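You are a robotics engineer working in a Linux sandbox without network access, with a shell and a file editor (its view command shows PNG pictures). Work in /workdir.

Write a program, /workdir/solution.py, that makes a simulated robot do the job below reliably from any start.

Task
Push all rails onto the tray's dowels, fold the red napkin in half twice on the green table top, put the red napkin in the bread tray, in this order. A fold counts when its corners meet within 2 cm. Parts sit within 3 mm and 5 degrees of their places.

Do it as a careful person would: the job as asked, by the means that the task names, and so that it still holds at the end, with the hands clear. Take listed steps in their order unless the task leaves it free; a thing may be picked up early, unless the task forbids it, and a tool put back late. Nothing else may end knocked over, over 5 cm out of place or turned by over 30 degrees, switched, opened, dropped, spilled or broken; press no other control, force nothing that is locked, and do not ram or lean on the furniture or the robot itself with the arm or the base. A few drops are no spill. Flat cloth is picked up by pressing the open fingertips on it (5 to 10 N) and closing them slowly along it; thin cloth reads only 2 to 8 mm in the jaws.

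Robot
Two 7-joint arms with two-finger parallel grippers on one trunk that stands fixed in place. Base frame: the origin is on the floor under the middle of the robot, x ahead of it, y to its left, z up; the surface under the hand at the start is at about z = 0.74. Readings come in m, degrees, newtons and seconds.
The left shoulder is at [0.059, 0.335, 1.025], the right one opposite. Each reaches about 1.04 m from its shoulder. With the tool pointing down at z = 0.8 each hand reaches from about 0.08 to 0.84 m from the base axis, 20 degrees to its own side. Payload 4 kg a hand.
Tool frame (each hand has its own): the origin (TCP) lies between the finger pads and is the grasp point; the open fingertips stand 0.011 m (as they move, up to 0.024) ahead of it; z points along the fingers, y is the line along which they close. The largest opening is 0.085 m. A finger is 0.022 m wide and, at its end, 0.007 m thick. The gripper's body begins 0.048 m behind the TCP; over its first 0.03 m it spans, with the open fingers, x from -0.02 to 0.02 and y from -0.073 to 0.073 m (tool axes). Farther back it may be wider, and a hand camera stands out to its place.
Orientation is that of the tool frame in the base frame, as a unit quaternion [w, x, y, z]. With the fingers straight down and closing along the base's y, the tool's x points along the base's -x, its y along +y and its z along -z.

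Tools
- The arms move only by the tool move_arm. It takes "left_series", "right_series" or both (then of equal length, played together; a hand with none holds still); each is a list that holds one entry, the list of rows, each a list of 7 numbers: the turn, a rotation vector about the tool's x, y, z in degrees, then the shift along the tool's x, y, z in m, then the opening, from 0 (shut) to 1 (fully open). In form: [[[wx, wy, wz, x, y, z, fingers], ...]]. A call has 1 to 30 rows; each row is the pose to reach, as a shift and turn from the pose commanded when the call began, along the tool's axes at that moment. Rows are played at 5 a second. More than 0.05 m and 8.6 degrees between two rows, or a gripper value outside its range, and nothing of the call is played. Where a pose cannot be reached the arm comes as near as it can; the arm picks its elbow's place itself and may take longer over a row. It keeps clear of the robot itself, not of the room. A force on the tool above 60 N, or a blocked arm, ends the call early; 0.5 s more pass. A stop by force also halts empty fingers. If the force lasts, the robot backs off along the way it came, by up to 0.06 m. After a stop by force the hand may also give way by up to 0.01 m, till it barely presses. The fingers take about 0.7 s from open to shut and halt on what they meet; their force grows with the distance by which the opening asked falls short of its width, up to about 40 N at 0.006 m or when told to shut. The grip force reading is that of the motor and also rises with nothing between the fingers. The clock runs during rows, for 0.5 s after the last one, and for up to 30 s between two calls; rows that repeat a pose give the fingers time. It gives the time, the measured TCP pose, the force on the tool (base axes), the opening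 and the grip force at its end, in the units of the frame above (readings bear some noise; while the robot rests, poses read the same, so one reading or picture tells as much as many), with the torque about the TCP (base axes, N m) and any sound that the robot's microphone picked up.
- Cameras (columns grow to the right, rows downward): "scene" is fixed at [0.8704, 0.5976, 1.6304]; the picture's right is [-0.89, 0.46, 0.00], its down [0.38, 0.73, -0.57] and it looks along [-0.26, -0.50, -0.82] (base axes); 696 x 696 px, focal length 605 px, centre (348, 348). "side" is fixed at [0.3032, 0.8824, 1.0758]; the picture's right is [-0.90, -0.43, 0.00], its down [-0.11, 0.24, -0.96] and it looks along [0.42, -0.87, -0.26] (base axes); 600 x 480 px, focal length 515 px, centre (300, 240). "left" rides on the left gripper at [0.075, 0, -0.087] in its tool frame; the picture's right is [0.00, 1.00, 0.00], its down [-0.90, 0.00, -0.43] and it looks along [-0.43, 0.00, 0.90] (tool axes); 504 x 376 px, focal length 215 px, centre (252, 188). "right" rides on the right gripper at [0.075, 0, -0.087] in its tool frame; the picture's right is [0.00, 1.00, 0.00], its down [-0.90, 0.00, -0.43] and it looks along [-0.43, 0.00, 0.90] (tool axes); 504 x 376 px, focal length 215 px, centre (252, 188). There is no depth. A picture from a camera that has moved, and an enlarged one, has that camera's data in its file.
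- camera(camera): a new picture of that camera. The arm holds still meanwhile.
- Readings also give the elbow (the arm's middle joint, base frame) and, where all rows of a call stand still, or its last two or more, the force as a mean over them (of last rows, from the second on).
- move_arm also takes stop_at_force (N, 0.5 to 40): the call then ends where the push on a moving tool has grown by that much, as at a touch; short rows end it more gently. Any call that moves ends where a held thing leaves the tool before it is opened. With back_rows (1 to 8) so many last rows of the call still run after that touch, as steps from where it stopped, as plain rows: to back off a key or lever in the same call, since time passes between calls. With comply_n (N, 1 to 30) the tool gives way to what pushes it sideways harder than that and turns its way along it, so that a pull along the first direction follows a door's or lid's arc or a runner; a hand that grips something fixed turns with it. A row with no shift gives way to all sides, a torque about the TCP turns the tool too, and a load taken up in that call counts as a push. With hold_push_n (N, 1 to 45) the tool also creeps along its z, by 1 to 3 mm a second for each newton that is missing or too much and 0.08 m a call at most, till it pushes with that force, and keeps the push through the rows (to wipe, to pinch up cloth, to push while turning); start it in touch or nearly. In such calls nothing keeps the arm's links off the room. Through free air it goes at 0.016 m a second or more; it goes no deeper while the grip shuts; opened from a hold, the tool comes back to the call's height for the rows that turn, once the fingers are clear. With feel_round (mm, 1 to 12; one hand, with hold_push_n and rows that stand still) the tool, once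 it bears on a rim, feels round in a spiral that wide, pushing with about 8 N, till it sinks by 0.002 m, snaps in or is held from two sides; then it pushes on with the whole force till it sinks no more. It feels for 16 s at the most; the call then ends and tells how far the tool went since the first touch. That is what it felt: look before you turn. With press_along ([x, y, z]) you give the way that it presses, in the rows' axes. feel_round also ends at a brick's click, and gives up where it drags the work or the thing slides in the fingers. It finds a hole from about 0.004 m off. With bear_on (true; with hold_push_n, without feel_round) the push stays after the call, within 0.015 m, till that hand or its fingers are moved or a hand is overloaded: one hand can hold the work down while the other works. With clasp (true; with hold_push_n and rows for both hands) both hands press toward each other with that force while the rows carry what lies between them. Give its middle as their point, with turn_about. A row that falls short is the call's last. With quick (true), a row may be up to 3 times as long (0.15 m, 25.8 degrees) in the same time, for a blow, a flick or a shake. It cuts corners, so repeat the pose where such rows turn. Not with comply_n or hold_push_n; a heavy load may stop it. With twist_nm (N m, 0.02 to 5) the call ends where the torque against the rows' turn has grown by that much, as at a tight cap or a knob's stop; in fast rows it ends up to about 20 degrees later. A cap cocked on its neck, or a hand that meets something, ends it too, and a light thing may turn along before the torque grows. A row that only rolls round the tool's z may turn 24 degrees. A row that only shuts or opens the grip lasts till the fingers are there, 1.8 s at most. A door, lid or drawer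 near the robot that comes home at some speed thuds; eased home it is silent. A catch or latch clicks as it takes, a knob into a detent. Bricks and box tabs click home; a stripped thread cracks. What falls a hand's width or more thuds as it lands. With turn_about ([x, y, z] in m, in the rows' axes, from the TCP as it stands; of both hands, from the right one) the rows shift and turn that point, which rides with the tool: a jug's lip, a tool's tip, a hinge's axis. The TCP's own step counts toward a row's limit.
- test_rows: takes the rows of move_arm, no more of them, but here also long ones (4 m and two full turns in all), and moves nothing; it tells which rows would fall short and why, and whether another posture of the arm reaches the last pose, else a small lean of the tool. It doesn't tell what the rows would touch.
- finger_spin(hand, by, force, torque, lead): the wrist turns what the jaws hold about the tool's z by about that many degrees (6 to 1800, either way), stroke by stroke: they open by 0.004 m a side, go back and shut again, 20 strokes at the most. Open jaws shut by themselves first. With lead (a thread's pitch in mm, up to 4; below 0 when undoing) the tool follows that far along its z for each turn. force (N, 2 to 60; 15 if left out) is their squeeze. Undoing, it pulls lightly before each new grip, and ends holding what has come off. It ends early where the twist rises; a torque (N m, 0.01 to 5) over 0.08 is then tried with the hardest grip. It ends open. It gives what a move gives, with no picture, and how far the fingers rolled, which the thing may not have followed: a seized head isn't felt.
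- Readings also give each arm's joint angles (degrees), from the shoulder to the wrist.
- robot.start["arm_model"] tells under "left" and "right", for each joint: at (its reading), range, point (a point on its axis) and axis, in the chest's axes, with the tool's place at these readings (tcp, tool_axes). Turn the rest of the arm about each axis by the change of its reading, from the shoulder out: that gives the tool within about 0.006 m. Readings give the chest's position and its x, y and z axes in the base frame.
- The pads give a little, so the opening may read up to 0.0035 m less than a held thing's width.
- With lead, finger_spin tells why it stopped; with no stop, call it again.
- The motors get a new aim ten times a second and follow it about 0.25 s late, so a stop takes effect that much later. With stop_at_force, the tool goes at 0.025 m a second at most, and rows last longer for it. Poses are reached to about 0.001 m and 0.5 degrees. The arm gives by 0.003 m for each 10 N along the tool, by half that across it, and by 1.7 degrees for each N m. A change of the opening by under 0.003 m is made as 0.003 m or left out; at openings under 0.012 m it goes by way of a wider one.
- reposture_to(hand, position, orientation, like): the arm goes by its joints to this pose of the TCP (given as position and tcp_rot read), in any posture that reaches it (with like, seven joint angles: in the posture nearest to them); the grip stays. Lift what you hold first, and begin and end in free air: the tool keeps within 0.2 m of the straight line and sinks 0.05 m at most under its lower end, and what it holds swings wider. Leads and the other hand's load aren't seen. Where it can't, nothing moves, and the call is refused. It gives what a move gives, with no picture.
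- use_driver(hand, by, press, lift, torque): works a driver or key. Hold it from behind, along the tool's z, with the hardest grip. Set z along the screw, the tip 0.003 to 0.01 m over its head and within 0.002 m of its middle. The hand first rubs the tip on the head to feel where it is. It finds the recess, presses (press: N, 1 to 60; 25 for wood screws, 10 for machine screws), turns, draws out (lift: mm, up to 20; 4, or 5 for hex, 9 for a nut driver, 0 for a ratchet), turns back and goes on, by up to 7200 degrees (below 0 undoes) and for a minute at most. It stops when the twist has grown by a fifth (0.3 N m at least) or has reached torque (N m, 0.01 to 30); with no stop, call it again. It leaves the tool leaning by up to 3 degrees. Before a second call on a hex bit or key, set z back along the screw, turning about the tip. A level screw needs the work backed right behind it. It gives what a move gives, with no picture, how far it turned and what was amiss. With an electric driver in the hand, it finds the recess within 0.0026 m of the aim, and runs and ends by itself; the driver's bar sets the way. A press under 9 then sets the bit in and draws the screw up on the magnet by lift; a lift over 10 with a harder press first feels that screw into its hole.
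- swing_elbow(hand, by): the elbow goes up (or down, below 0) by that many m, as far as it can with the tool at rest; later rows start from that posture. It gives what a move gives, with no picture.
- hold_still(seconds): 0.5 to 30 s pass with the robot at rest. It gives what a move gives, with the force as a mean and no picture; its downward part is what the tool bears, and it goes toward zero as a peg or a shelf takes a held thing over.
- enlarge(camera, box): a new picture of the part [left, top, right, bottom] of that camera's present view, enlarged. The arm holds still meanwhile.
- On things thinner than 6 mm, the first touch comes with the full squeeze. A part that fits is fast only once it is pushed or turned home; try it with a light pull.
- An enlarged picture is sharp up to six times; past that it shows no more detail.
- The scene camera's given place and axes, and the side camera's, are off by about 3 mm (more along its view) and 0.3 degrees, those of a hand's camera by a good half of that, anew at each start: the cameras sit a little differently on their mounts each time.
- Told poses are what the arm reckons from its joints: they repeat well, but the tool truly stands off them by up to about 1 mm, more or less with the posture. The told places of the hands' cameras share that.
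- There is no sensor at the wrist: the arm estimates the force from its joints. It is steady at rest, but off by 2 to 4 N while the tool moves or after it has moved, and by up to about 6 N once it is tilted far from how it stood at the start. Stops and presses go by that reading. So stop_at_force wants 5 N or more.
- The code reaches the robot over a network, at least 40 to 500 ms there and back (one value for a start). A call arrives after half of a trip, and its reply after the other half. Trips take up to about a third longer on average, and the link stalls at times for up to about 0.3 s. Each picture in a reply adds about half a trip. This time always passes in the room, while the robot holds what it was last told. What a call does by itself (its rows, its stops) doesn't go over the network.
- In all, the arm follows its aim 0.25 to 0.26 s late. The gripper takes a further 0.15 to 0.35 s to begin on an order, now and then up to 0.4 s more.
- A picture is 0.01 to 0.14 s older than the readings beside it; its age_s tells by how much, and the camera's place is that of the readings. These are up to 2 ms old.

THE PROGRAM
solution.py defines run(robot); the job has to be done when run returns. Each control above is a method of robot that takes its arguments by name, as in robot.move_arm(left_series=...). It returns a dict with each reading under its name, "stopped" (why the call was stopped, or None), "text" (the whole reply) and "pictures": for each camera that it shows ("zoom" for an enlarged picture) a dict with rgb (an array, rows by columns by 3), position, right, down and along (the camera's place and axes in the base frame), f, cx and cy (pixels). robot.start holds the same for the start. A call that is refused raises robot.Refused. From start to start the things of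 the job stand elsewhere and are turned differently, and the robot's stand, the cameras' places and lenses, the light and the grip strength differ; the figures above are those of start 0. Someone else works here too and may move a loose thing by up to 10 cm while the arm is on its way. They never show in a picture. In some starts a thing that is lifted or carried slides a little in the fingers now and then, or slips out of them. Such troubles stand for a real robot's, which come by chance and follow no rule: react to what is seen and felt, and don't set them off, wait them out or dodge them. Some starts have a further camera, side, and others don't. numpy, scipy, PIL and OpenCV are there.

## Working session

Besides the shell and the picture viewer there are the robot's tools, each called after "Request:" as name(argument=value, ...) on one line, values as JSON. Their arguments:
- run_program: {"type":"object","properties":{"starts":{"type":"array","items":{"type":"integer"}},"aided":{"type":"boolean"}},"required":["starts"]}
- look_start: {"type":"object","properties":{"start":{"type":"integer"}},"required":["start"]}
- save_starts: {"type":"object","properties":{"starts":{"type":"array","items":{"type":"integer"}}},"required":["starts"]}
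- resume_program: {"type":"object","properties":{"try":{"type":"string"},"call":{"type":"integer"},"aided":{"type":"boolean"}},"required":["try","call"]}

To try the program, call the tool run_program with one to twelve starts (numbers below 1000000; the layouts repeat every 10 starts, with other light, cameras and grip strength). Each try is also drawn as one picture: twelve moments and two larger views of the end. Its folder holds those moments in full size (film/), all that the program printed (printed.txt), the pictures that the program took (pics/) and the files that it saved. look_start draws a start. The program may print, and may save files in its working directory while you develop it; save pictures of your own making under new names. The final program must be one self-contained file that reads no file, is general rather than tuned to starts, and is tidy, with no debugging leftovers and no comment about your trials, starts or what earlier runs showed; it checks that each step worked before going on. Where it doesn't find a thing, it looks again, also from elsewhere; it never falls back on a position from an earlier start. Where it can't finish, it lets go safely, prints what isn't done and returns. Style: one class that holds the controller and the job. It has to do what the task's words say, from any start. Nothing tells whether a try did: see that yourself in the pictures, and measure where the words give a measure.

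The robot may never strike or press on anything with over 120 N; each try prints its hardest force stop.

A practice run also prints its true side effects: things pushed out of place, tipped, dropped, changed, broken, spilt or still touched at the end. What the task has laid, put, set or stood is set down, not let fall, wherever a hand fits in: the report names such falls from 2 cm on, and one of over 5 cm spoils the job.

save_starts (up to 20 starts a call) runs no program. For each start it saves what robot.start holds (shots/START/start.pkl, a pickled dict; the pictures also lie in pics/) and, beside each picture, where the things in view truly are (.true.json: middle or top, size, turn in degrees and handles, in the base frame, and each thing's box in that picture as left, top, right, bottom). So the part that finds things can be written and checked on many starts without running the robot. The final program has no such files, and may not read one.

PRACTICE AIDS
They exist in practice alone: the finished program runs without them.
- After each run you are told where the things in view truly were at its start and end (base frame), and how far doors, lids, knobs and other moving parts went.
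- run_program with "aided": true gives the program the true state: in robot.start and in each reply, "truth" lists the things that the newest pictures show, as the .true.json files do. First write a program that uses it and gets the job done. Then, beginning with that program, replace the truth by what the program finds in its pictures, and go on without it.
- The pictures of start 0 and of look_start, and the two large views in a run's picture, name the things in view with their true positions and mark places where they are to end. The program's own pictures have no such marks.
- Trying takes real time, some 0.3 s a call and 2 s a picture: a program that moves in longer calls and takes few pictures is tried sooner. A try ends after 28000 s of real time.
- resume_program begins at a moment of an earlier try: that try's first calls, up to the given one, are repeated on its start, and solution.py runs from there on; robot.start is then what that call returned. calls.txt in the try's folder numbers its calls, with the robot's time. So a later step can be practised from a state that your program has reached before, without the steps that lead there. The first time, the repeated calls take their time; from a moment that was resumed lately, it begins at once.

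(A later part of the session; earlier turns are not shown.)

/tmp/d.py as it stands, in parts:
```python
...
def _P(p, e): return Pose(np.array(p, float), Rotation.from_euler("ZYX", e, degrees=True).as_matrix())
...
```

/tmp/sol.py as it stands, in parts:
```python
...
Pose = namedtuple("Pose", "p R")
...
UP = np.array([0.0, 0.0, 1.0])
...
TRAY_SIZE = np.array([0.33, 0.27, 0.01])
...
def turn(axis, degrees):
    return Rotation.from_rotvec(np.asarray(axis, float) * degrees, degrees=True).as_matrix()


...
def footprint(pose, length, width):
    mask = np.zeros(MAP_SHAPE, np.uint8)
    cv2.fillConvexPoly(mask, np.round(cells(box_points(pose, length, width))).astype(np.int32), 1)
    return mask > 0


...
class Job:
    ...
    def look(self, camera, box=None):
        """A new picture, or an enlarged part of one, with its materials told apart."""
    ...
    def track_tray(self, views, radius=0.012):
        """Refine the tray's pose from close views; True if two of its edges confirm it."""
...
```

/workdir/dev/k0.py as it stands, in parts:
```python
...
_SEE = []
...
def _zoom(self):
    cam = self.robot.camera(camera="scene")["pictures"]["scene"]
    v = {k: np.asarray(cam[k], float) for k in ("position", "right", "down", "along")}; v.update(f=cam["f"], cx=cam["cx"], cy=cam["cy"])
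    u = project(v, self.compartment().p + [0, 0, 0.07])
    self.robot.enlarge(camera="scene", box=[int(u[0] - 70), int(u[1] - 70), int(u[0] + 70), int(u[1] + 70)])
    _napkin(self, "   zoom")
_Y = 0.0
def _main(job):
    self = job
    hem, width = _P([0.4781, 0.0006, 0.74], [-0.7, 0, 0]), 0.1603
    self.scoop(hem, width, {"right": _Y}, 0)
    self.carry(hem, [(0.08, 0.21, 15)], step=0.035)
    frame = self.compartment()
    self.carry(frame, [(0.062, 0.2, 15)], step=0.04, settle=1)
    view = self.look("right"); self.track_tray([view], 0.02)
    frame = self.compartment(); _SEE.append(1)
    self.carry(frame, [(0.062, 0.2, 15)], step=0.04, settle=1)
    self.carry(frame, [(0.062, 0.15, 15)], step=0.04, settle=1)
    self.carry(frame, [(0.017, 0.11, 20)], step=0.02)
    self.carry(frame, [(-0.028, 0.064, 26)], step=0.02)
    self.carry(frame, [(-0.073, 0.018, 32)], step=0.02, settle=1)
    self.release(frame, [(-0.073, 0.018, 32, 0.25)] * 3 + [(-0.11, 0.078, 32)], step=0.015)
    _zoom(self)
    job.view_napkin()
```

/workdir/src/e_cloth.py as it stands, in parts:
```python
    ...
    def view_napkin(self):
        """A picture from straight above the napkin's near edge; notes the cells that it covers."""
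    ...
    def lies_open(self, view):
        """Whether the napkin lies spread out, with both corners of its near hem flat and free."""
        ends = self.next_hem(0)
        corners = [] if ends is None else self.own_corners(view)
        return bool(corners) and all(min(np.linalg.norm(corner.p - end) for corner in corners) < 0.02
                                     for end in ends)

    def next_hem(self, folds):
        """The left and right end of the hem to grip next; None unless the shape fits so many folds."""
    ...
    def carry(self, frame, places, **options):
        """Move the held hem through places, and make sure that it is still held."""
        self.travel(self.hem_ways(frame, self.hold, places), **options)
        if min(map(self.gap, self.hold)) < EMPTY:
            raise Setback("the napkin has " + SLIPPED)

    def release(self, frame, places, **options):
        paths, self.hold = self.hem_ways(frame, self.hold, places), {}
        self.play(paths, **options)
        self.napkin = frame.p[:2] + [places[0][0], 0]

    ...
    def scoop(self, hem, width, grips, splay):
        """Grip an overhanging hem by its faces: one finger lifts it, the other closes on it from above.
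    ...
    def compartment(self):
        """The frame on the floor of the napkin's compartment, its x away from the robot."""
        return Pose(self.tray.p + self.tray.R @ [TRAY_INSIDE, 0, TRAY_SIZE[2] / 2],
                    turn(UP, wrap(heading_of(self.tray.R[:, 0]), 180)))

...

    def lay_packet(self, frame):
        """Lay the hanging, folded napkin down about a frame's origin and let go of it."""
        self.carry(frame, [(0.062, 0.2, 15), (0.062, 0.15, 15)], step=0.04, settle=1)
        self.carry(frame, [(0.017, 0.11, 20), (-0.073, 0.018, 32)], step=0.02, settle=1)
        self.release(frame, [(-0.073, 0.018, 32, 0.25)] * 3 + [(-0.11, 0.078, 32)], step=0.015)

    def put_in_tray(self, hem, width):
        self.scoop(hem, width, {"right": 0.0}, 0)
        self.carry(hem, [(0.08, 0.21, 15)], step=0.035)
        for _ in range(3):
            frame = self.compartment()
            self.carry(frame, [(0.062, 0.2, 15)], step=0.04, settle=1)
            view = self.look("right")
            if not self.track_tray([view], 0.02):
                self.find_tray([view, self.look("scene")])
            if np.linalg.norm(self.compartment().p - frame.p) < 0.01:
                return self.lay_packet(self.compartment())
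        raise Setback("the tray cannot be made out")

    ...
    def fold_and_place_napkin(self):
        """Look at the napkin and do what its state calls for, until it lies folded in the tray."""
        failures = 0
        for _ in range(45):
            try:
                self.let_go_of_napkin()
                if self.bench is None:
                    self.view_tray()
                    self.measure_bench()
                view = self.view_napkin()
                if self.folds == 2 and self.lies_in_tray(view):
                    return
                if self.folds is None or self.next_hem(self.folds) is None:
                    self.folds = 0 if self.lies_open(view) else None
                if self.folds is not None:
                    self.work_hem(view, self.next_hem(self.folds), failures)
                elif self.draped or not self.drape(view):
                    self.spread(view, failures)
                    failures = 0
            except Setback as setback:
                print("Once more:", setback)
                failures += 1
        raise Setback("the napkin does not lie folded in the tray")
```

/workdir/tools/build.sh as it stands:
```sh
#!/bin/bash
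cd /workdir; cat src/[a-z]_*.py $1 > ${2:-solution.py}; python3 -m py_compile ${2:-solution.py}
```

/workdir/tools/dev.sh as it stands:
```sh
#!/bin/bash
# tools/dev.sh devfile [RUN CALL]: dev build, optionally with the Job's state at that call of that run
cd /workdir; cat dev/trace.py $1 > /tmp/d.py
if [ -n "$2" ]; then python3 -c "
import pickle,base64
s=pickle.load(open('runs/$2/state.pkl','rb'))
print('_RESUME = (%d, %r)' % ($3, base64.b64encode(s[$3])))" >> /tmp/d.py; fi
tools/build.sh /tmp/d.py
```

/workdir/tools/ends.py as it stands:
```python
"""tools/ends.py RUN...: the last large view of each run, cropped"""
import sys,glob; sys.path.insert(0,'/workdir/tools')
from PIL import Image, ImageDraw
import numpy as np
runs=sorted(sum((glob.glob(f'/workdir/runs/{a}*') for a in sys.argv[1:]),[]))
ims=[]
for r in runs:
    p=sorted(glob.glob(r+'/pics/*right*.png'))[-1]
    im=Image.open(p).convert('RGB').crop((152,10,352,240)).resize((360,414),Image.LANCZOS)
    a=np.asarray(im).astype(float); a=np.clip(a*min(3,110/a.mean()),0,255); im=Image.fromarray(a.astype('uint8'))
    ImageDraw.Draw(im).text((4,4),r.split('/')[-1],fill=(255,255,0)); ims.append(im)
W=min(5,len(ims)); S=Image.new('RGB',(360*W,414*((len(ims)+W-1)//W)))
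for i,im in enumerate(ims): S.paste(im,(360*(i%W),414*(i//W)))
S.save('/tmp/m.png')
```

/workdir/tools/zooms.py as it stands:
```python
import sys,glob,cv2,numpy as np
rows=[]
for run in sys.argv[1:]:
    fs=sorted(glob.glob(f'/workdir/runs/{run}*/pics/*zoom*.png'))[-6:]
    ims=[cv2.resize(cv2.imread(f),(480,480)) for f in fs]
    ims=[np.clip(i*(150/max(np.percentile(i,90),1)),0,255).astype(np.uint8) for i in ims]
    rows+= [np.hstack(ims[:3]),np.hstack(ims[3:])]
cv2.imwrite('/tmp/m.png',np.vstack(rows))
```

View /tmp/m.png

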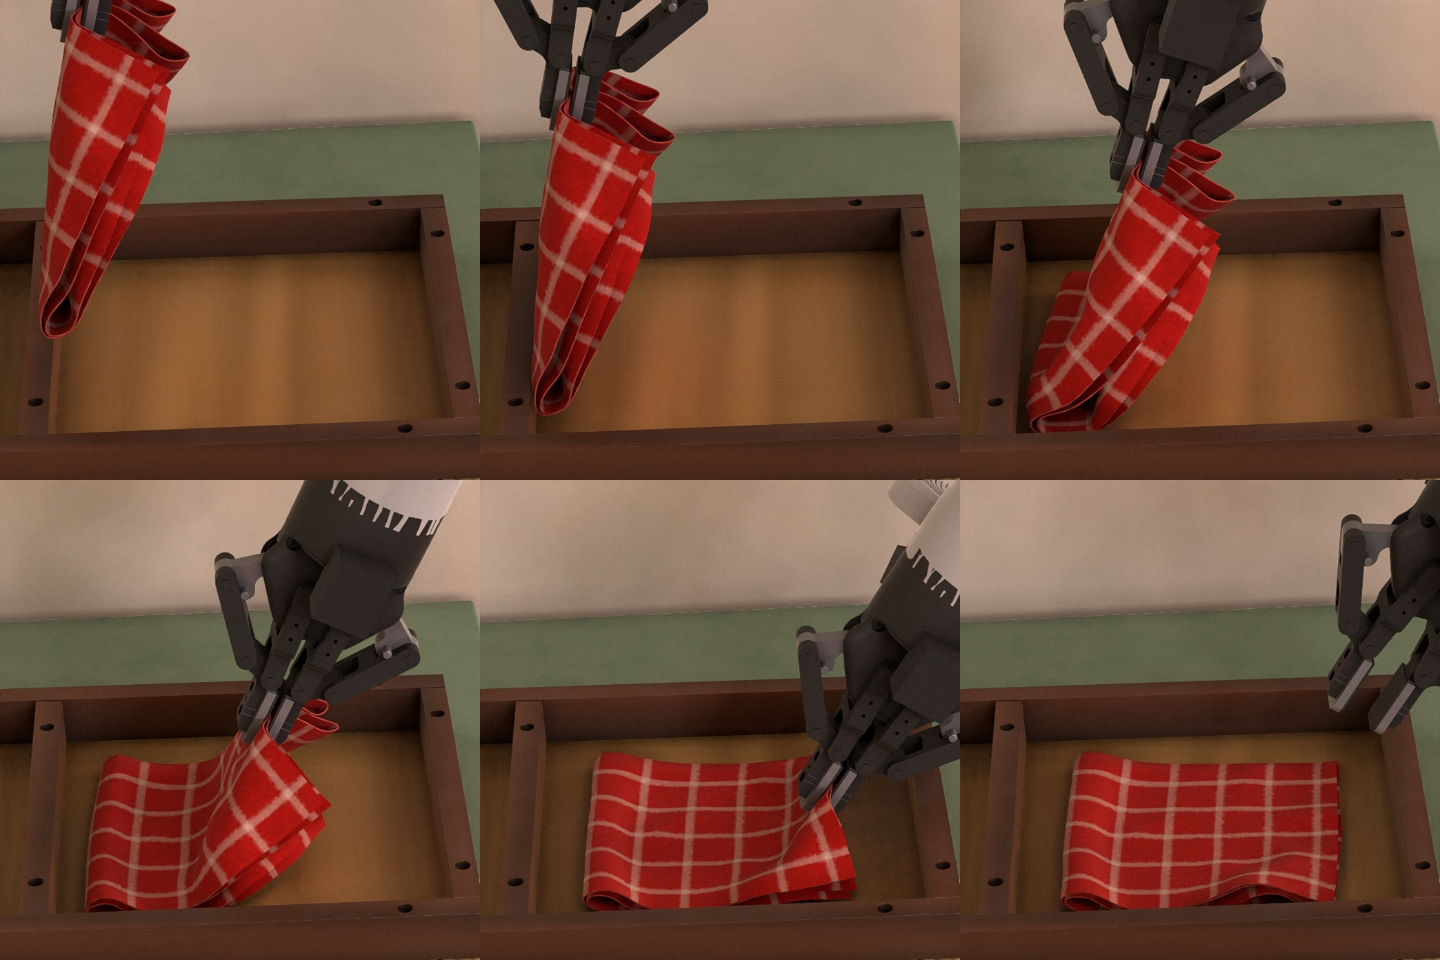

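```bash
cd /workdir && python3 - <<'EOF'
s=open('dev/k0.py').read()
s=s[:s.index('_Y = 0.0')]+'''_Y = 0.0
def _main(job):
    self = job
    hem, width = _P([0.4781, 0.0006, 0.74], [-0.7, 0, 0]), 0.1603
    self.scoop(hem, width, {"right": _Y}, 0)
    self.carry(hem, [(0.08, 0.21, 15), (0.04, 0.22, 0)], step=0.035)
    p, R = self.hold["right"]
    self.hold["right"] = Pose(p * [1, -1, 1], turn(UP, 180) @ R)
    self.carry(hem, [(0.04, 0.22, 0)])
    frame = self.compartment()
    self.carry(frame, [(0.045, 0.2, 8)], step=0.04, settle=1)
    view = self.look("right"); self.track_tray([view], 0.02)
    frame = self.compartment(); _SEE.append(1)
    self.carry(frame, [(0.045, 0.2, 8)], step=0.04, settle=1)
    self.carry(frame, [(0.045, 0.15, 8)], step=0.04, settle=1)
    self.carry(frame, [(0.005, 0.11, 10)], step=0.02)
    self.carry(frame, [(-0.035, 0.064, 20)], step=0.02)
    self.carry(frame, [(-0.073, 0.018, 32)], step=0.02, settle=1)
    self.release(frame, [(-0.073, 0.018, 32, 0.25)] * 3 + [(-0.11, 0.078, 32)], step=0.015)
    _zoom(self)
    job.view_napkin()
'''
open('dev/k1.py','w').write(s)
EOF
tools/dev.sh dev/k1.py 056_start58 279
```

```text
(no output)
```

Request:
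resume_program(try="056_start58", call=279, aided=true)

```text
start 58: the program ran to its end; ended at 580 s after 33 calls; force stops 0; side effects: none; picture: runs/059_start58/film.png
truly, at the start (base frame, m): short tray rail middle [0.71, 0.095, 0.755], turned 0.0 degrees; short tray rail middle [0.72, 0.144, 0.755], turned -171.0 degrees; short tray rail middle [0.688, 0.043, 0.755], turned -9.0 degrees; long tray rail middle [0.752, 0.25, 0.755], turned -5.0 degrees; long tray rail middle [0.729, 0.364, 0.755], turned 176.0 degrees; red napkin middle [0.696, -0.13, 0.758], its own corners [[0.727, -0.105, 0.741], [0.767, -0.167, 0.759], [0.688, -0.264, 0.741], [0.616, -0.038, 0.741]], 32% lying open; green table top top [0.77, -0.13, 0.74], turned -90.0 degrees; bread tray inside top [0.675, -0.465, 0.752], turned -90.0 degrees
truly, at the end (base frame, m): short tray rail middle [0.798, -0.471, 0.767], turned -92.0 degrees; short tray rail middle [0.557, -0.464, 0.767], turned 88.0 degrees; short tray rail middle [0.869, -0.473, 0.767], turned -92.0 degrees; long tray rail middle [0.709, -0.595, 0.767], turned -2.0 degrees; long tray rail middle [0.717, -0.344, 0.767], turned 178.0 degrees; red napkin middle [0.673, -0.471, 0.76], its own corners [[0.61, -0.542, 0.755], [0.581, -0.49, 0.753], [0.579, -0.498, 0.753], [0.606, -0.54, 0.753]], 24% lying open; green table top top [0.77, -0.13, 0.74], turned -90.0 degrees; bread tray inside top [0.678, -0.468, 0.752], turned -92.0 degrees; bread tray middle [0.713, -0.469, 0.758], turned -92.0 degrees
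END call 312 t 579.7
```

```bash
cd /workdir && grep -v "fit_body" runs/059_start58/log.txt | cut -c1-200; python3 tools/zooms.py 059
```

```text
> scoop (P([0.4781 0.0006 0.74  ]|[-0.7  0.   0. ]), 0.1603, {right: 0.0000}, 0)  [call 279 t=530]
   gaps [0.0852, 0.0029] {right: P([0.0235 0.0002 0.    ]|[-89.5   0.  180. ])}
< track_tray = True [call 290 cpu 0.1]
   tray P([ 0.7139 -0.4715  0.747 ]|[-1.9  0.   0. ]) err mm [ 0.9 -2.5] true yaw -92.0 tilt 0 table_z 0.7400
   zoom   napkin [[788,-525,955],[748,-542,942],[758,-550,964],[780,-532,947]] open 0.08 pairs [13 25 33 33 40 45]
   zoom   napkin [[788,-525,906],[748,-542,892],[758,-550,915],[781,-532,897]] open 0.08 pairs [13 26 34 34 40 45]
   zoom   napkin [[719,-546,874],[697,-545,857],[698,-551,871],[714,-548,866]] open 0.12 pairs [ 9 15 17 19 21 27]
   zoom   napkin [[657,-546,826],[611,-520,805],[627,-535,813],[656,-547,820]] open 0.18 pairs [ 6 23 32 34 54 56]
   zoom   napkin [[615,-544,773],[585,-486,753],[581,-494,753],[609,-543,765]] open 0.23 pairs [ 8 10 57 63 63 68]
   zoom   napkin [[610,-542,755],[581,-490,753],[579,-498,753],[606,-540,753]] open 0.24 pairs [ 4  8 49 53 55 59]
< view_napkin = view [call 312 cpu 0.2]
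   sides [0.1702 0.1862] fill 0.82 folds 2
   napkin [[610,-542,755],[581,-490,753],[579,-498,753],[606,-540,753]] open 0.24 pairs [ 4  8 49 53 55 59]
END call 312 t 579.7
```

View /tmp/m.png

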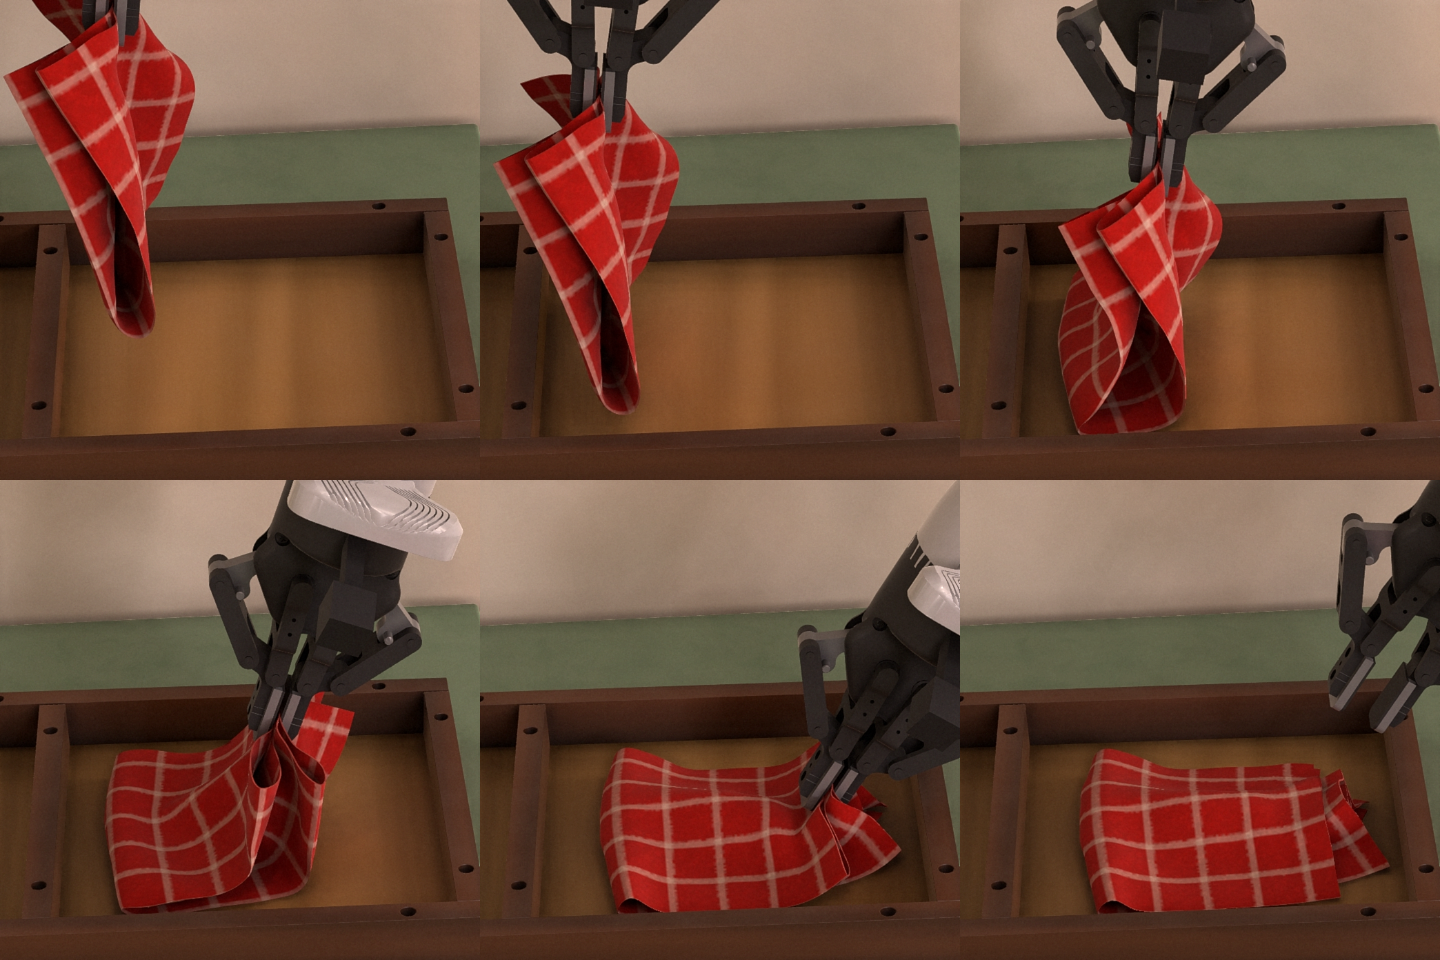

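```bash
cd /workdir; sed -i 's/^_Y = .*/_Y = 0.013/' dev/k0.py; tools/dev.sh dev/k0.py 056_start58 279; python3 tools/ends.py 052_start40 052_start41 052_start42 052_start45 052_start46 052_start47 052_start48 051_start43 051_start49; cp /tmp/m.png /tmp/m2.png
```

```text
(no output)
```

Request:
resume_program(try="056_start58", call=279, aided=true)

```text
start 58: the program ran to its end; ended at 572 s after 29 calls; force stops 0; side effects: none; picture: runs/060_start58/film.png
truly, at the start (base frame, m): short tray rail middle [0.71, 0.095, 0.755], turned 0.0 degrees; short tray rail middle [0.72, 0.144, 0.755], turned -171.0 degrees; short tray rail middle [0.688, 0.043, 0.755], turned -9.0 degrees; long tray rail middle [0.752, 0.25, 0.755], turned -5.0 degrees; long tray rail middle [0.729, 0.364, 0.755], turned 176.0 degrees; red napkin middle [0.696, -0.13, 0.758], its own corners [[0.727, -0.105, 0.741], [0.767, -0.167, 0.759], [0.688, -0.264, 0.741], [0.616, -0.038, 0.741]], 32% lying open; green table top top [0.77, -0.13, 0.74], turned -90.0 degrees; bread tray inside top [0.675, -0.465, 0.752], turned -90.0 degrees
truly, at the end (base frame, m): short tray rail middle [0.798, -0.471, 0.767], turned -92.0 degrees; short tray rail middle [0.557, -0.464, 0.767], turned 88.0 degrees; short tray rail middle [0.869, -0.473, 0.767], turned -92.0 degrees; long tray rail middle [0.709, -0.595, 0.767], turned -2.0 degrees; long tray rail middle [0.717, -0.344, 0.767], turned 178.0 degrees; red napkin middle [0.68, -0.46, 0.758], its own corners [[0.604, -0.387, 0.753], [0.602, -0.386, 0.757], [0.6, -0.386, 0.757], [0.601, -0.387, 0.755]], 24% lying open; green table top top [0.77, -0.13, 0.74], turned -90.0 degrees; bread tray inside top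 [0.678, -0.468, 0.752], turned -92.0 degrees; bread tray middle [0.713, -0.469, 0.758], turned -92.0 degrees
END call 308 t 571.6
```

```bash
cd /workdir && grep "zoom" runs/060_start58/log.txt | cut -c1-200; python3 tools/zooms.py 060
```

```text
   zoom   napkin [[714,-434,939],[733,-402,966],[730,-401,969],[721,-428,948]] open 0.1 pairs [ 4 12 33 35 45 47]
   zoom   napkin [[715,-434,889],[734,-402,916],[731,-401,918],[721,-429,898]] open 0.1 pairs [ 3 11 34 35 45 46]
   zoom   napkin [[670,-434,845],[686,-401,876],[684,-400,874],[676,-429,856]] open 0.14 pairs [ 3 13 35 35 46 48]
   zoom   napkin [[628,-419,798],[643,-397,824],[642,-396,823],[633,-417,805]] open 0.19 pairs [ 1  8 29 29 36 37]
   zoom   napkin [[605,-388,764],[608,-387,780],[606,-386,780],[604,-390,768]] open 0.23 pairs [ 2  4 12 13 16 16]
   zoom   napkin [[604,-387,753],[602,-386,757],[600,-386,757],[601,-387,755]] open 0.24 pairs [2 2 2 3 4 5]
```

View /tmp/m.png

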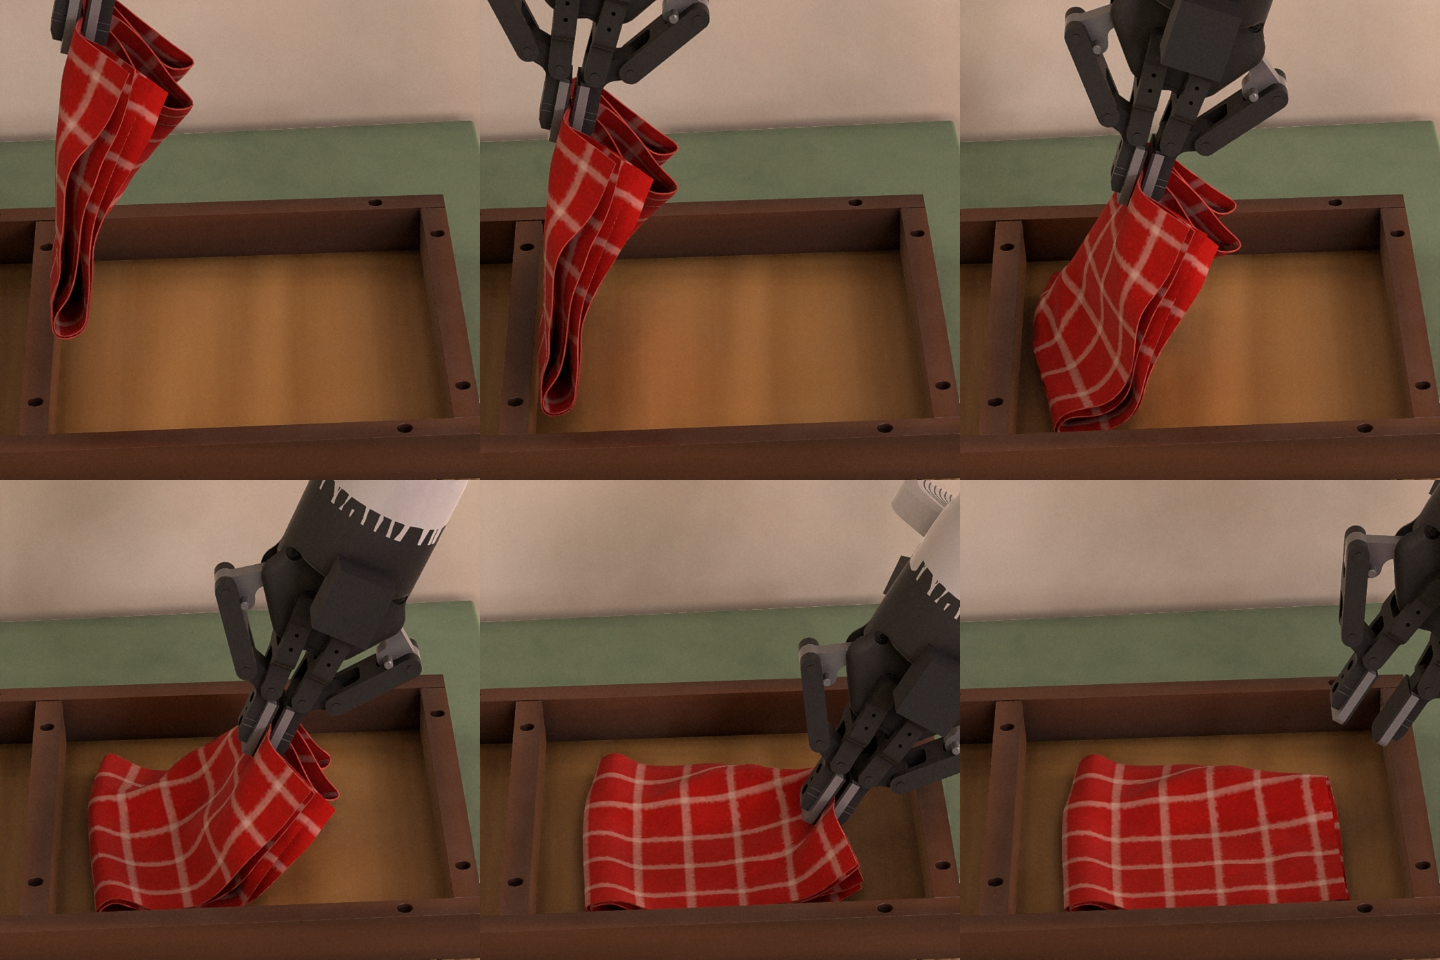

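View /tmp/m2.png

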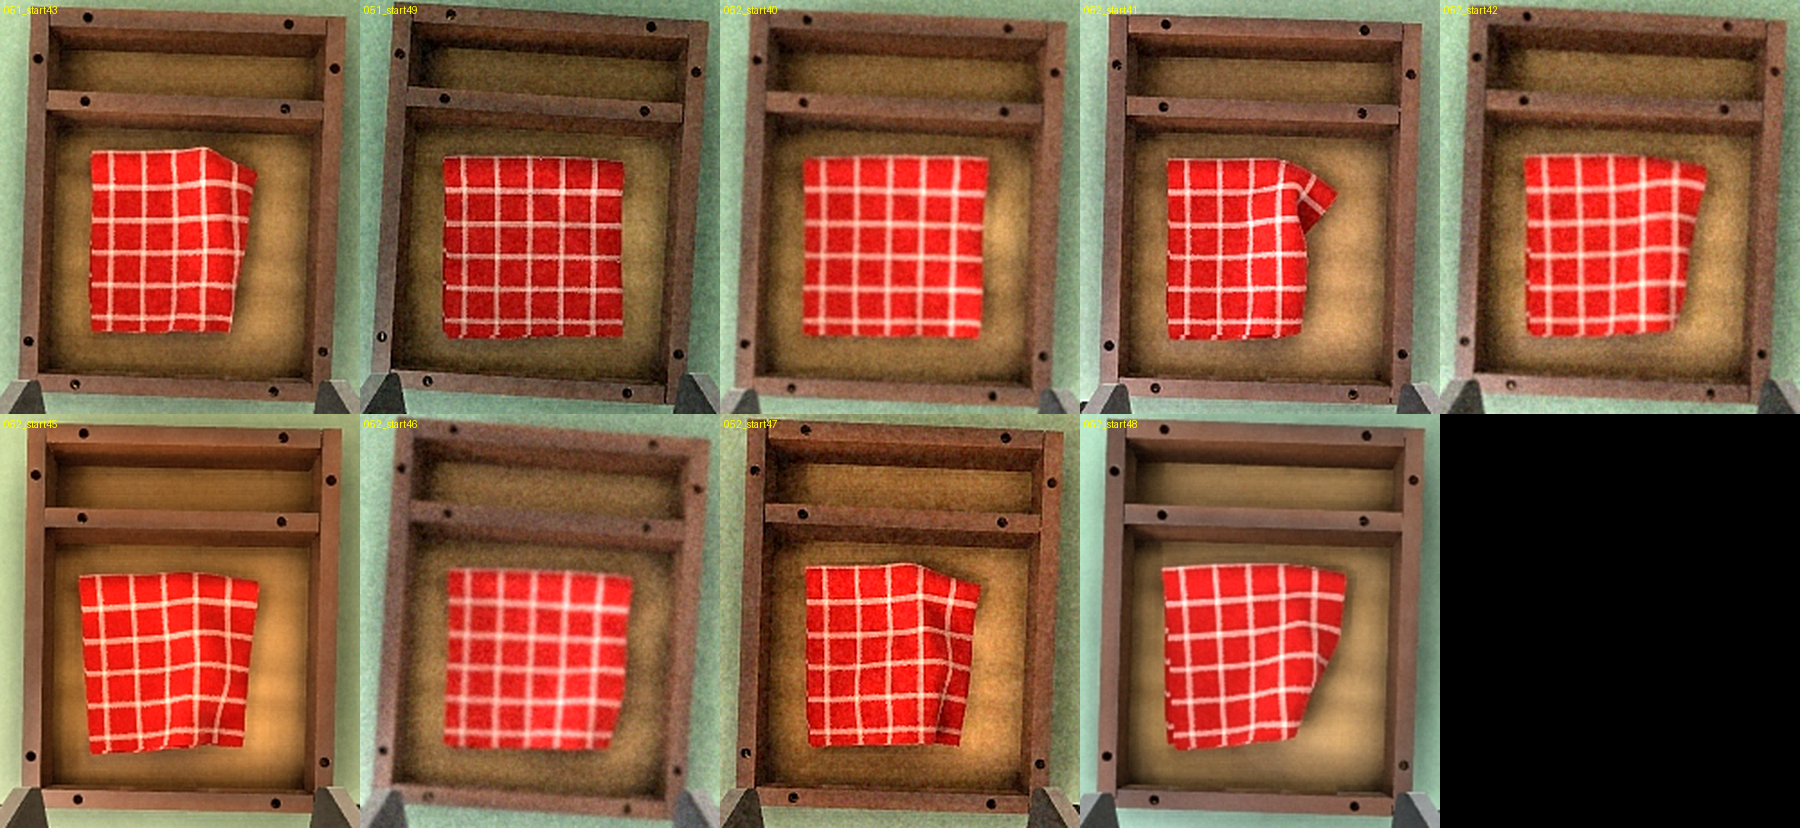

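```bash
cd /workdir && python3 - <<'EOF'
s=open('dev/k0.py').read()
s=s[:s.index('_Y = 0.0')]+'''_Y = 0.0
_PATH = [(0.062, 0.15, 15), (0.017, 0.11, 12), (-0.022, 0.064, 0), (-0.048, 0.025, 0), (-0.073, 0.018, 32)]
def _main(job):
    self = job
    hem, width = _P([0.4781, 0.0006, 0.74], [-0.7, 0, 0]), 0.1603
    self.scoop(hem, width, {"right": _Y}, 0)
    self.carry(hem, [(0.08, 0.21, 15)], step=0.035)
    frame = self.compartment()
    self.carry(frame, [(0.062, 0.2, 15)], step=0.04, settle=1)
    view = self.look("right"); self.track_tray([view], 0.02)
    frame = self.compartment(); _SEE.append(1)
    for place in _PATH:
        self.carry(frame, [place], step=0.02)
    self.release(frame, [(*_PATH[-1], 0.25)] * 3 + [(-0.11, 0.078, 32)], step=0.015)
    _zoom(self)
    job.view_napkin()
'''
open('dev/k1.py','w').write(s)
EOF
tools/dev.sh dev/k1.py 056_start58 279
```

```text
(no output)
```

Request:
resume_program(try="056_start58", call=279, aided=true)

```text
start 58: the program ran to its end; ended at 572 s after 29 calls; force stops 0; side effects: none; picture: runs/061_start58/film.png
truly, at the start (base frame, m): short tray rail middle [0.71, 0.095, 0.755], turned 0.0 degrees; short tray rail middle [0.72, 0.144, 0.755], turned -171.0 degrees; short tray rail middle [0.688, 0.043, 0.755], turned -9.0 degrees; long tray rail middle [0.752, 0.25, 0.755], turned -5.0 degrees; long tray rail middle [0.729, 0.364, 0.755], turned 176.0 degrees; red napkin middle [0.696, -0.13, 0.758], its own corners [[0.727, -0.105, 0.741], [0.767, -0.167, 0.759], [0.688, -0.264, 0.741], [0.616, -0.038, 0.741]], 32% lying open; green table top top [0.77, -0.13, 0.74], turned -90.0 degrees; bread tray inside top [0.675, -0.465, 0.752], turned -90.0 degrees
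truly, at the end (base frame, m): short tray rail middle [0.798, -0.471, 0.767], turned -92.0 degrees; short tray rail middle [0.557, -0.464, 0.767], turned 88.0 degrees; short tray rail middle [0.869, -0.473, 0.767], turned -92.0 degrees; long tray rail middle [0.709, -0.595, 0.767], turned -2.0 degrees; long tray rail middle [0.717, -0.344, 0.767], turned 178.0 degrees; red napkin middle [0.676, -0.465, 0.755], its own corners [[0.607, -0.384, 0.753], [0.604, -0.384, 0.757], [0.601, -0.384, 0.756], [0.605, -0.384, 0.754]], 26% lying open; green table top top [0.77, -0.13, 0.74], turned -90.0 degrees; bread tray inside top [0.678, -0.468, 0.752], turned -92.0 degrees; bread tray middle [0.713, -0.469, 0.758], turned -92.0 degrees
END call 308 t 571.4
```

```bash
cd /workdir && grep "zoom\|sides" runs/061_start58/log.txt | cut -c1-200; python3 tools/zooms.py 061
```

```text
   zoom   napkin [[712,-464,877],[719,-429,902],[712,-431,903],[717,-454,886]] open 0.1 pairs [ 7 14 29 29 42 43]
   zoom   napkin [[667,-442,840],[677,-420,863],[671,-420,863],[672,-437,847]] open 0.14 pairs [ 6  9 23 23 32 33]
   zoom   napkin [[637,-415,802],[653,-401,827],[649,-399,827],[641,-413,808]] open 0.18 pairs [ 4  7 24 25 32 32]
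   zoom   napkin [[631,-387,788],[640,-390,798],[638,-389,799],[632,-390,793]] open 0.22 pairs [ 2  5  8  9 13 13]
   zoom   napkin [[607,-387,764],[607,-389,775],[605,-389,775],[606,-389,768]] open 0.24 pairs [ 2  4  7  7 11 11]
   zoom   napkin [[607,-384,753],[604,-384,757],[601,-384,756],[605,-384,754]] open 0.26 pairs [2 3 3 4 5 6]
   sides [0.1696 0.1716] fill 0.97 folds 2
```

View /tmp/m.png

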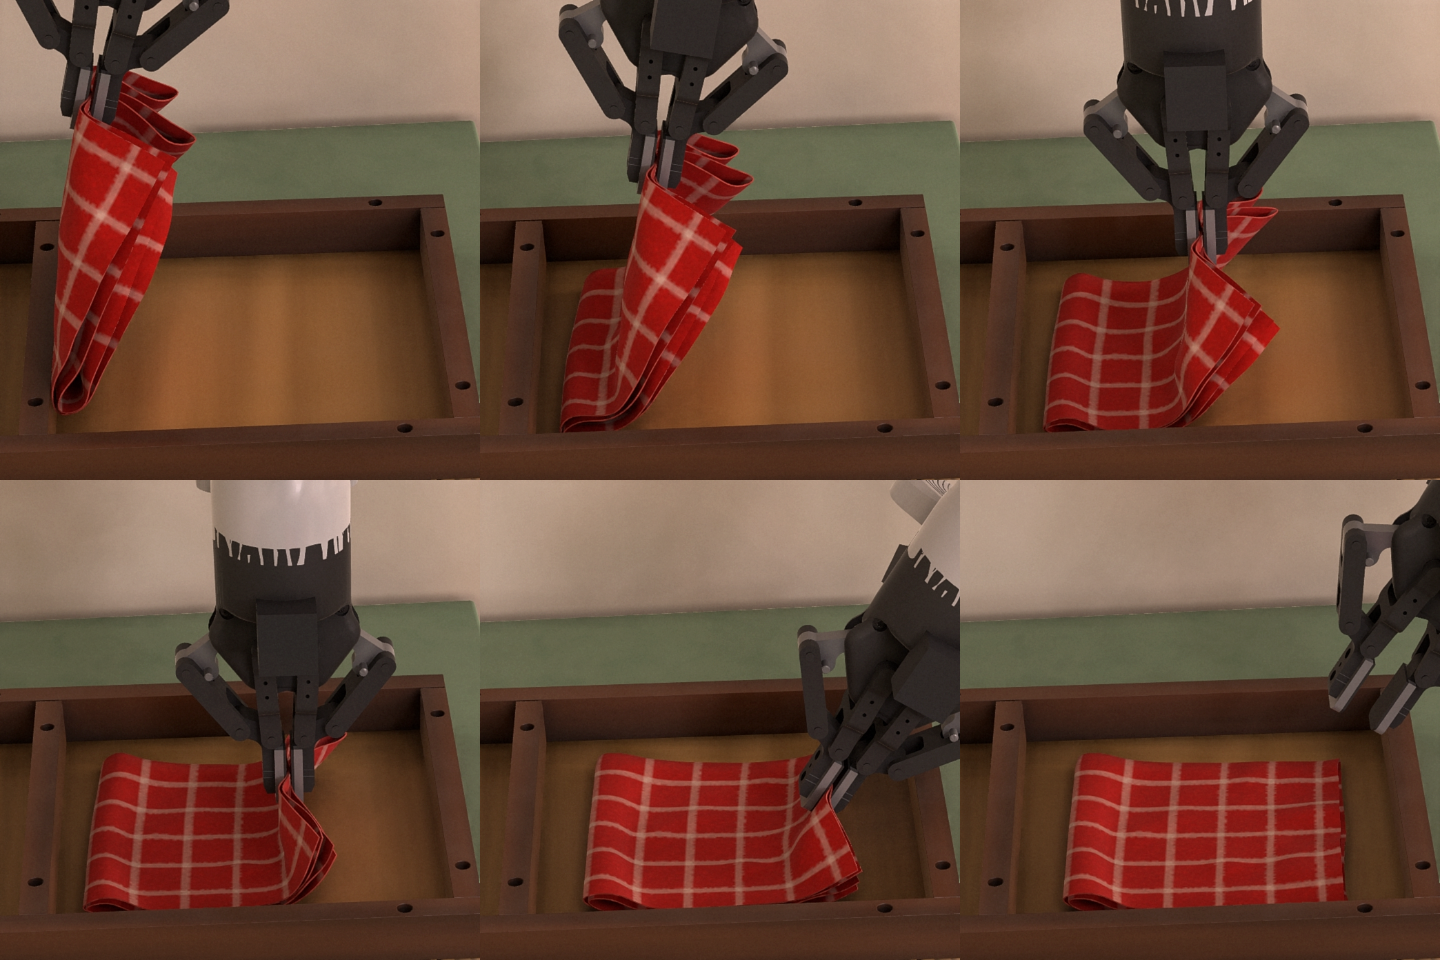

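```bash
cd /workdir; sed -i 's/^_Y = .*/_Y = 0.02/' dev/k1.py; tools/dev.sh dev/k1.py 056_start58 279
```

```text
(no output)
```

Request:
resume_program(try="056_start58", call=279, aided=true)

```text
start 58: the program ran to its end; ended at 572 s after 29 calls; force stops 0; side effects: none; picture: runs/062_start58/film.png
truly, at the start (base frame, m): short tray rail middle [0.71, 0.095, 0.755], turned 0.0 degrees; short tray rail middle [0.72, 0.144, 0.755], turned -171.0 degrees; short tray rail middle [0.688, 0.043, 0.755], turned -9.0 degrees; long tray rail middle [0.752, 0.25, 0.755], turned -5.0 degrees; long tray rail middle [0.729, 0.364, 0.755], turned 176.0 degrees; red napkin middle [0.696, -0.13, 0.758], its own corners [[0.727, -0.105, 0.741], [0.767, -0.167, 0.759], [0.688, -0.264, 0.741], [0.616, -0.038, 0.741]], 32% lying open; green table top top [0.77, -0.13, 0.74], turned -90.0 degrees; bread tray inside top [0.675, -0.465, 0.752], turned -90.0 degrees
truly, at the end (base frame, m): short tray rail middle [0.798, -0.471, 0.767], turned -92.0 degrees; short tray rail middle [0.557, -0.464, 0.767], turned 88.0 degrees; short tray rail middle [0.869, -0.473, 0.767], turned -92.0 degrees; long tray rail middle [0.709, -0.595, 0.767], turned -2.0 degrees; long tray rail middle [0.717, -0.344, 0.767], turned 178.0 degrees; red napkin middle [0.68, -0.456, 0.758], its own corners [[0.601, -0.387, 0.753], [0.601, -0.385, 0.757], [0.598, -0.385, 0.756], [0.6, -0.386, 0.755]], 23% lying open; green table top top [0.77, -0.13, 0.74], turned -90.0 degrees; bread tray inside top [0.678, -0.468, 0.752], turned -92.0 degrees; bread tray middle [0.713, -0.469, 0.758], turned -92.0 degrees
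END call 308 t 571.5
```

```bash
cd /workdir && grep "zoom\|sides" runs/062_start58/log.txt | cut -c1-200; python3 tools/zooms.py 062
```

```text
   zoom   napkin [[732,-398,908],[765,-390,931],[758,-387,928],[740,-394,914]] open 0.09 pairs [ 8 10 23 30 34 41]
   zoom   napkin [[685,-401,869],[711,-388,887],[707,-387,885],[695,-393,874]] open 0.13 pairs [ 4 13 17 21 30 34]
   zoom   napkin [[664,-388,829],[684,-387,843],[683,-385,841],[666,-387,832]] open 0.17 pairs [ 3  3 19 21 22 24]
   zoom   napkin [[636,-388,790],[653,-386,803],[652,-384,801],[637,-389,793]] open 0.2 pairs [ 3  3 17 19 19 21]
   zoom   napkin [[607,-386,769],[612,-385,788],[612,-383,787],[607,-387,776]] open 0.22 pairs [ 2  7 12 13 18 19]
   zoom   napkin [[601,-387,753],[601,-385,757],[598,-385,756],[600,-386,755]] open 0.23 pairs [2 2 2 3 4 4]
   sides [0.168  0.1705] fill 0.88 folds 2
```

View /tmp/m.png

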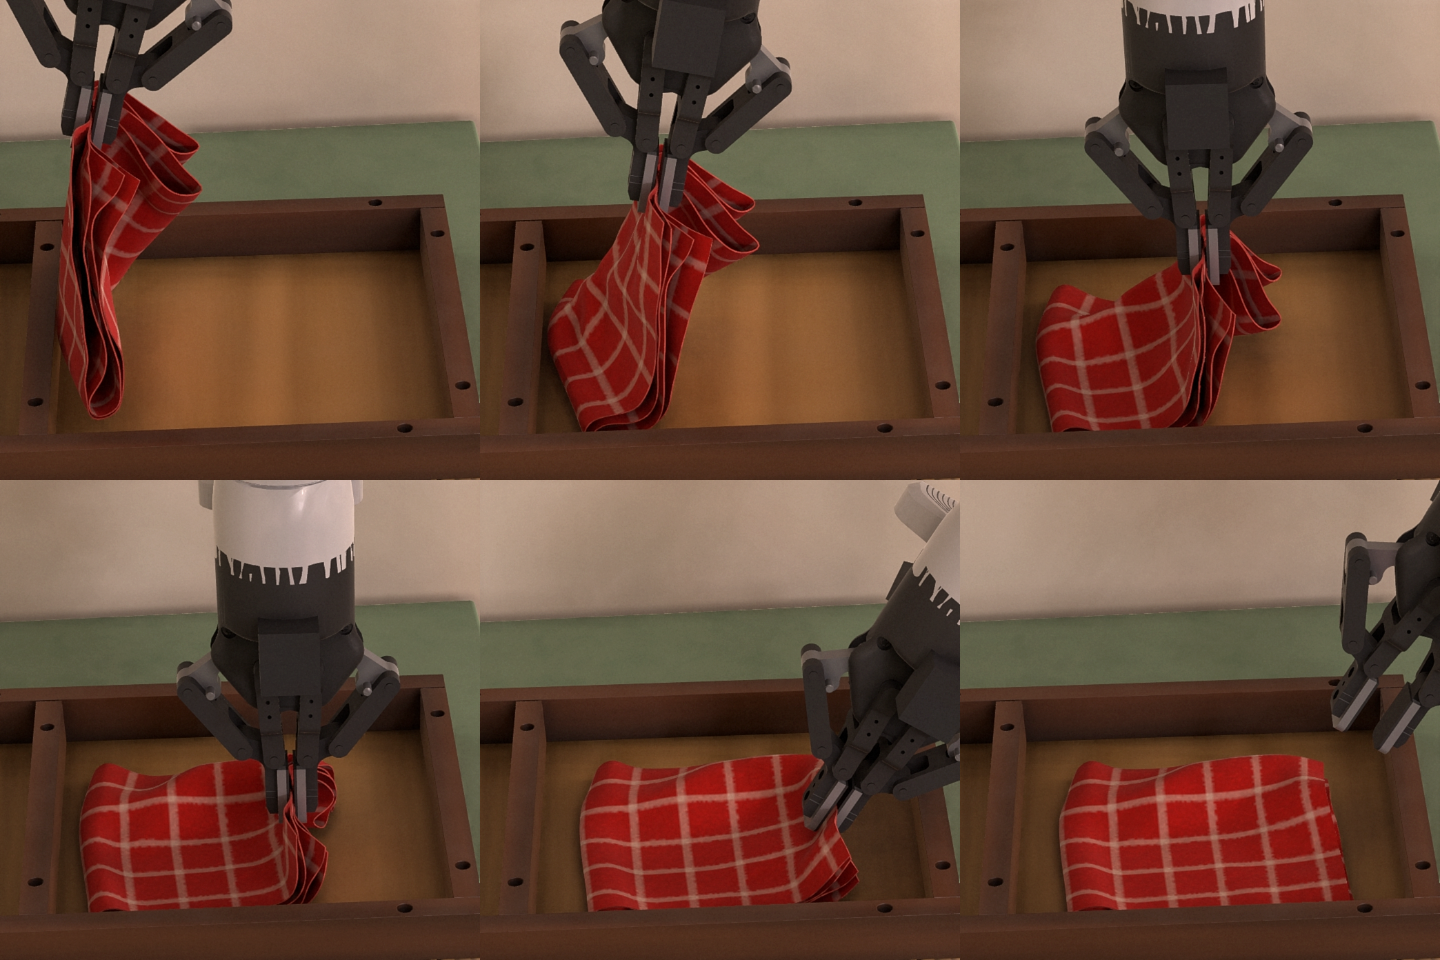

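```bash
cd /workdir && sed -i 's/^_Y = .*/_Y = -0.009/' dev/k1.py; tools/dev.sh dev/k1.py 056_start58 279
```

```text
(no output)
```

Request:
resume_program(try="056_start58", call=279, aided=true)

```text
start 58: the program ran to its end; ended at 573 s after 30 calls; force stops 0; side effects: none; picture: runs/063_start58/film.png
truly, at the start (base frame, m): short tray rail middle [0.71, 0.095, 0.755], turned 0.0 degrees; short tray rail middle [0.72, 0.144, 0.755], turned -171.0 degrees; short tray rail middle [0.688, 0.043, 0.755], turned -9.0 degrees; long tray rail middle [0.752, 0.25, 0.755], turned -5.0 degrees; long tray rail middle [0.729, 0.364, 0.755], turned 176.0 degrees; red napkin middle [0.696, -0.13, 0.758], its own corners [[0.727, -0.105, 0.741], [0.767, -0.167, 0.759], [0.688, -0.264, 0.741], [0.616, -0.038, 0.741]], 32% lying open; green table top top [0.77, -0.13, 0.74], turned -90.0 degrees; bread tray inside top [0.675, -0.465, 0.752], turned -90.0 degrees
truly, at the end (base frame, m): short tray rail middle [0.798, -0.471, 0.767], turned -92.0 degrees; short tray rail middle [0.557, -0.464, 0.767], turned 88.0 degrees; short tray rail middle [0.869, -0.473, 0.767], turned -92.0 degrees; long tray rail middle [0.709, -0.595, 0.767], turned -2.0 degrees; long tray rail middle [0.717, -0.344, 0.767], turned 178.0 degrees; red napkin middle [0.676, -0.466, 0.755], its own corners [[0.607, -0.385, 0.753], [0.604, -0.384, 0.756], [0.6, -0.385, 0.756], [0.606, -0.384, 0.754]], 26% lying open; green table top top [0.77, -0.13, 0.74], turned -90.0 degrees; bread tray inside top [0.678, -0.468, 0.752], turned -92.0 degrees; bread tray middle [0.713, -0.469, 0.758], turned -92.0 degrees
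END call 309 t 572.5
```

```bash
cd /workdir && grep "zoom\|sides" runs/063_start58/log.txt | cut -c1-200
```

```text
   zoom   napkin [[713,-464,873],[720,-432,893],[713,-434,896],[717,-452,879]] open 0.08 pairs [ 7 14 24 25 37 38]
   zoom   napkin [[668,-446,834],[675,-427,854],[669,-429,855],[670,-440,839]] open 0.13 pairs [ 6  8 19 20 27 28]
   zoom   napkin [[637,-420,794],[648,-406,817],[643,-406,818],[639,-416,799]] open 0.18 pairs [ 5  6 21 22 28 29]
   zoom   napkin [[624,-392,778],[637,-391,793],[633,-392,792],[630,-391,787]] open 0.22 pairs [ 4  5  9 10 16 19]
   zoom   napkin [[608,-388,762],[606,-390,770],[602,-391,768],[608,-388,764]] open 0.24 pairs [2 4 6 7 8 9]
   zoom   napkin [[607,-385,753],[604,-384,756],[600,-385,756],[606,-384,754]] open 0.26 pairs [1 2 4 4 6 7]
   sides [0.1716 0.1728] fill 0.96 folds 2
```

```bash
cd /workdir && python3 - <<'EOF'
p='src/e_cloth.py'; s=open(p).read()
old=s[s.index("    def lay_packet(self, frame):"):s.index("    def put_in_tray(")]
new='''    def lay_packet(self, frame):
        """Lay the hanging, folded napkin down about a frame's origin and let go of it.

        The hand comes down upright: the bend below the jaws keeps the corners from curling under.
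        """
        self.carry(frame, [(0.062, 0.2, 15), (0.062, 0.15, 15)], step=0.04, settle=1)
        self.carry(frame, [(0.017, 0.11, 12), (-0.022, 0.064, 0), (-0.048, 0.025, 0)], step=0.012)
        self.carry(frame, [(-0.073, 0.018, 32)], settle=1)
        self.release(frame, [(-0.073, 0.018, 32, 0.25)] * 3 + [(-0.11, 0.078, 32)], step=0.015)

'''
s=s.replace(old,new)
s=s.replace('''                if self.folds is None or self.next_hem(self.folds) is None:
                    self.folds = 0 if self.lies_open(view) else None
''','''                if (self.cover & footprint(self.tray, *TRAY_SIZE[:2])).any():
                    self.folds, self.draped = None, True
                elif self.folds is None or self.next_hem(self.folds) is None:
                    self.folds = 0 if self.lies_open(view) else None
''')
open(p,'w').write(s)
EOF
sed -i '/^_Y = 0.011/,$d' dev/full.py; cat dev/full.py; tools/dev.sh dev/full.py; cp -r src /tmp/src_064
```

```text
_carry = Job.carry
def _carry2(self, frame, places, **k):
    _carry(self, frame, places, **k)
    if self.folds is not None and places[-1][1] < 0.05: print("      carried", places[-1], "gaps", [self.gap(h) for h in HANDS])
Job.carry = _carry2
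_left.update(spread=7, drag=14, fold=6, put_in_tray=3)
```

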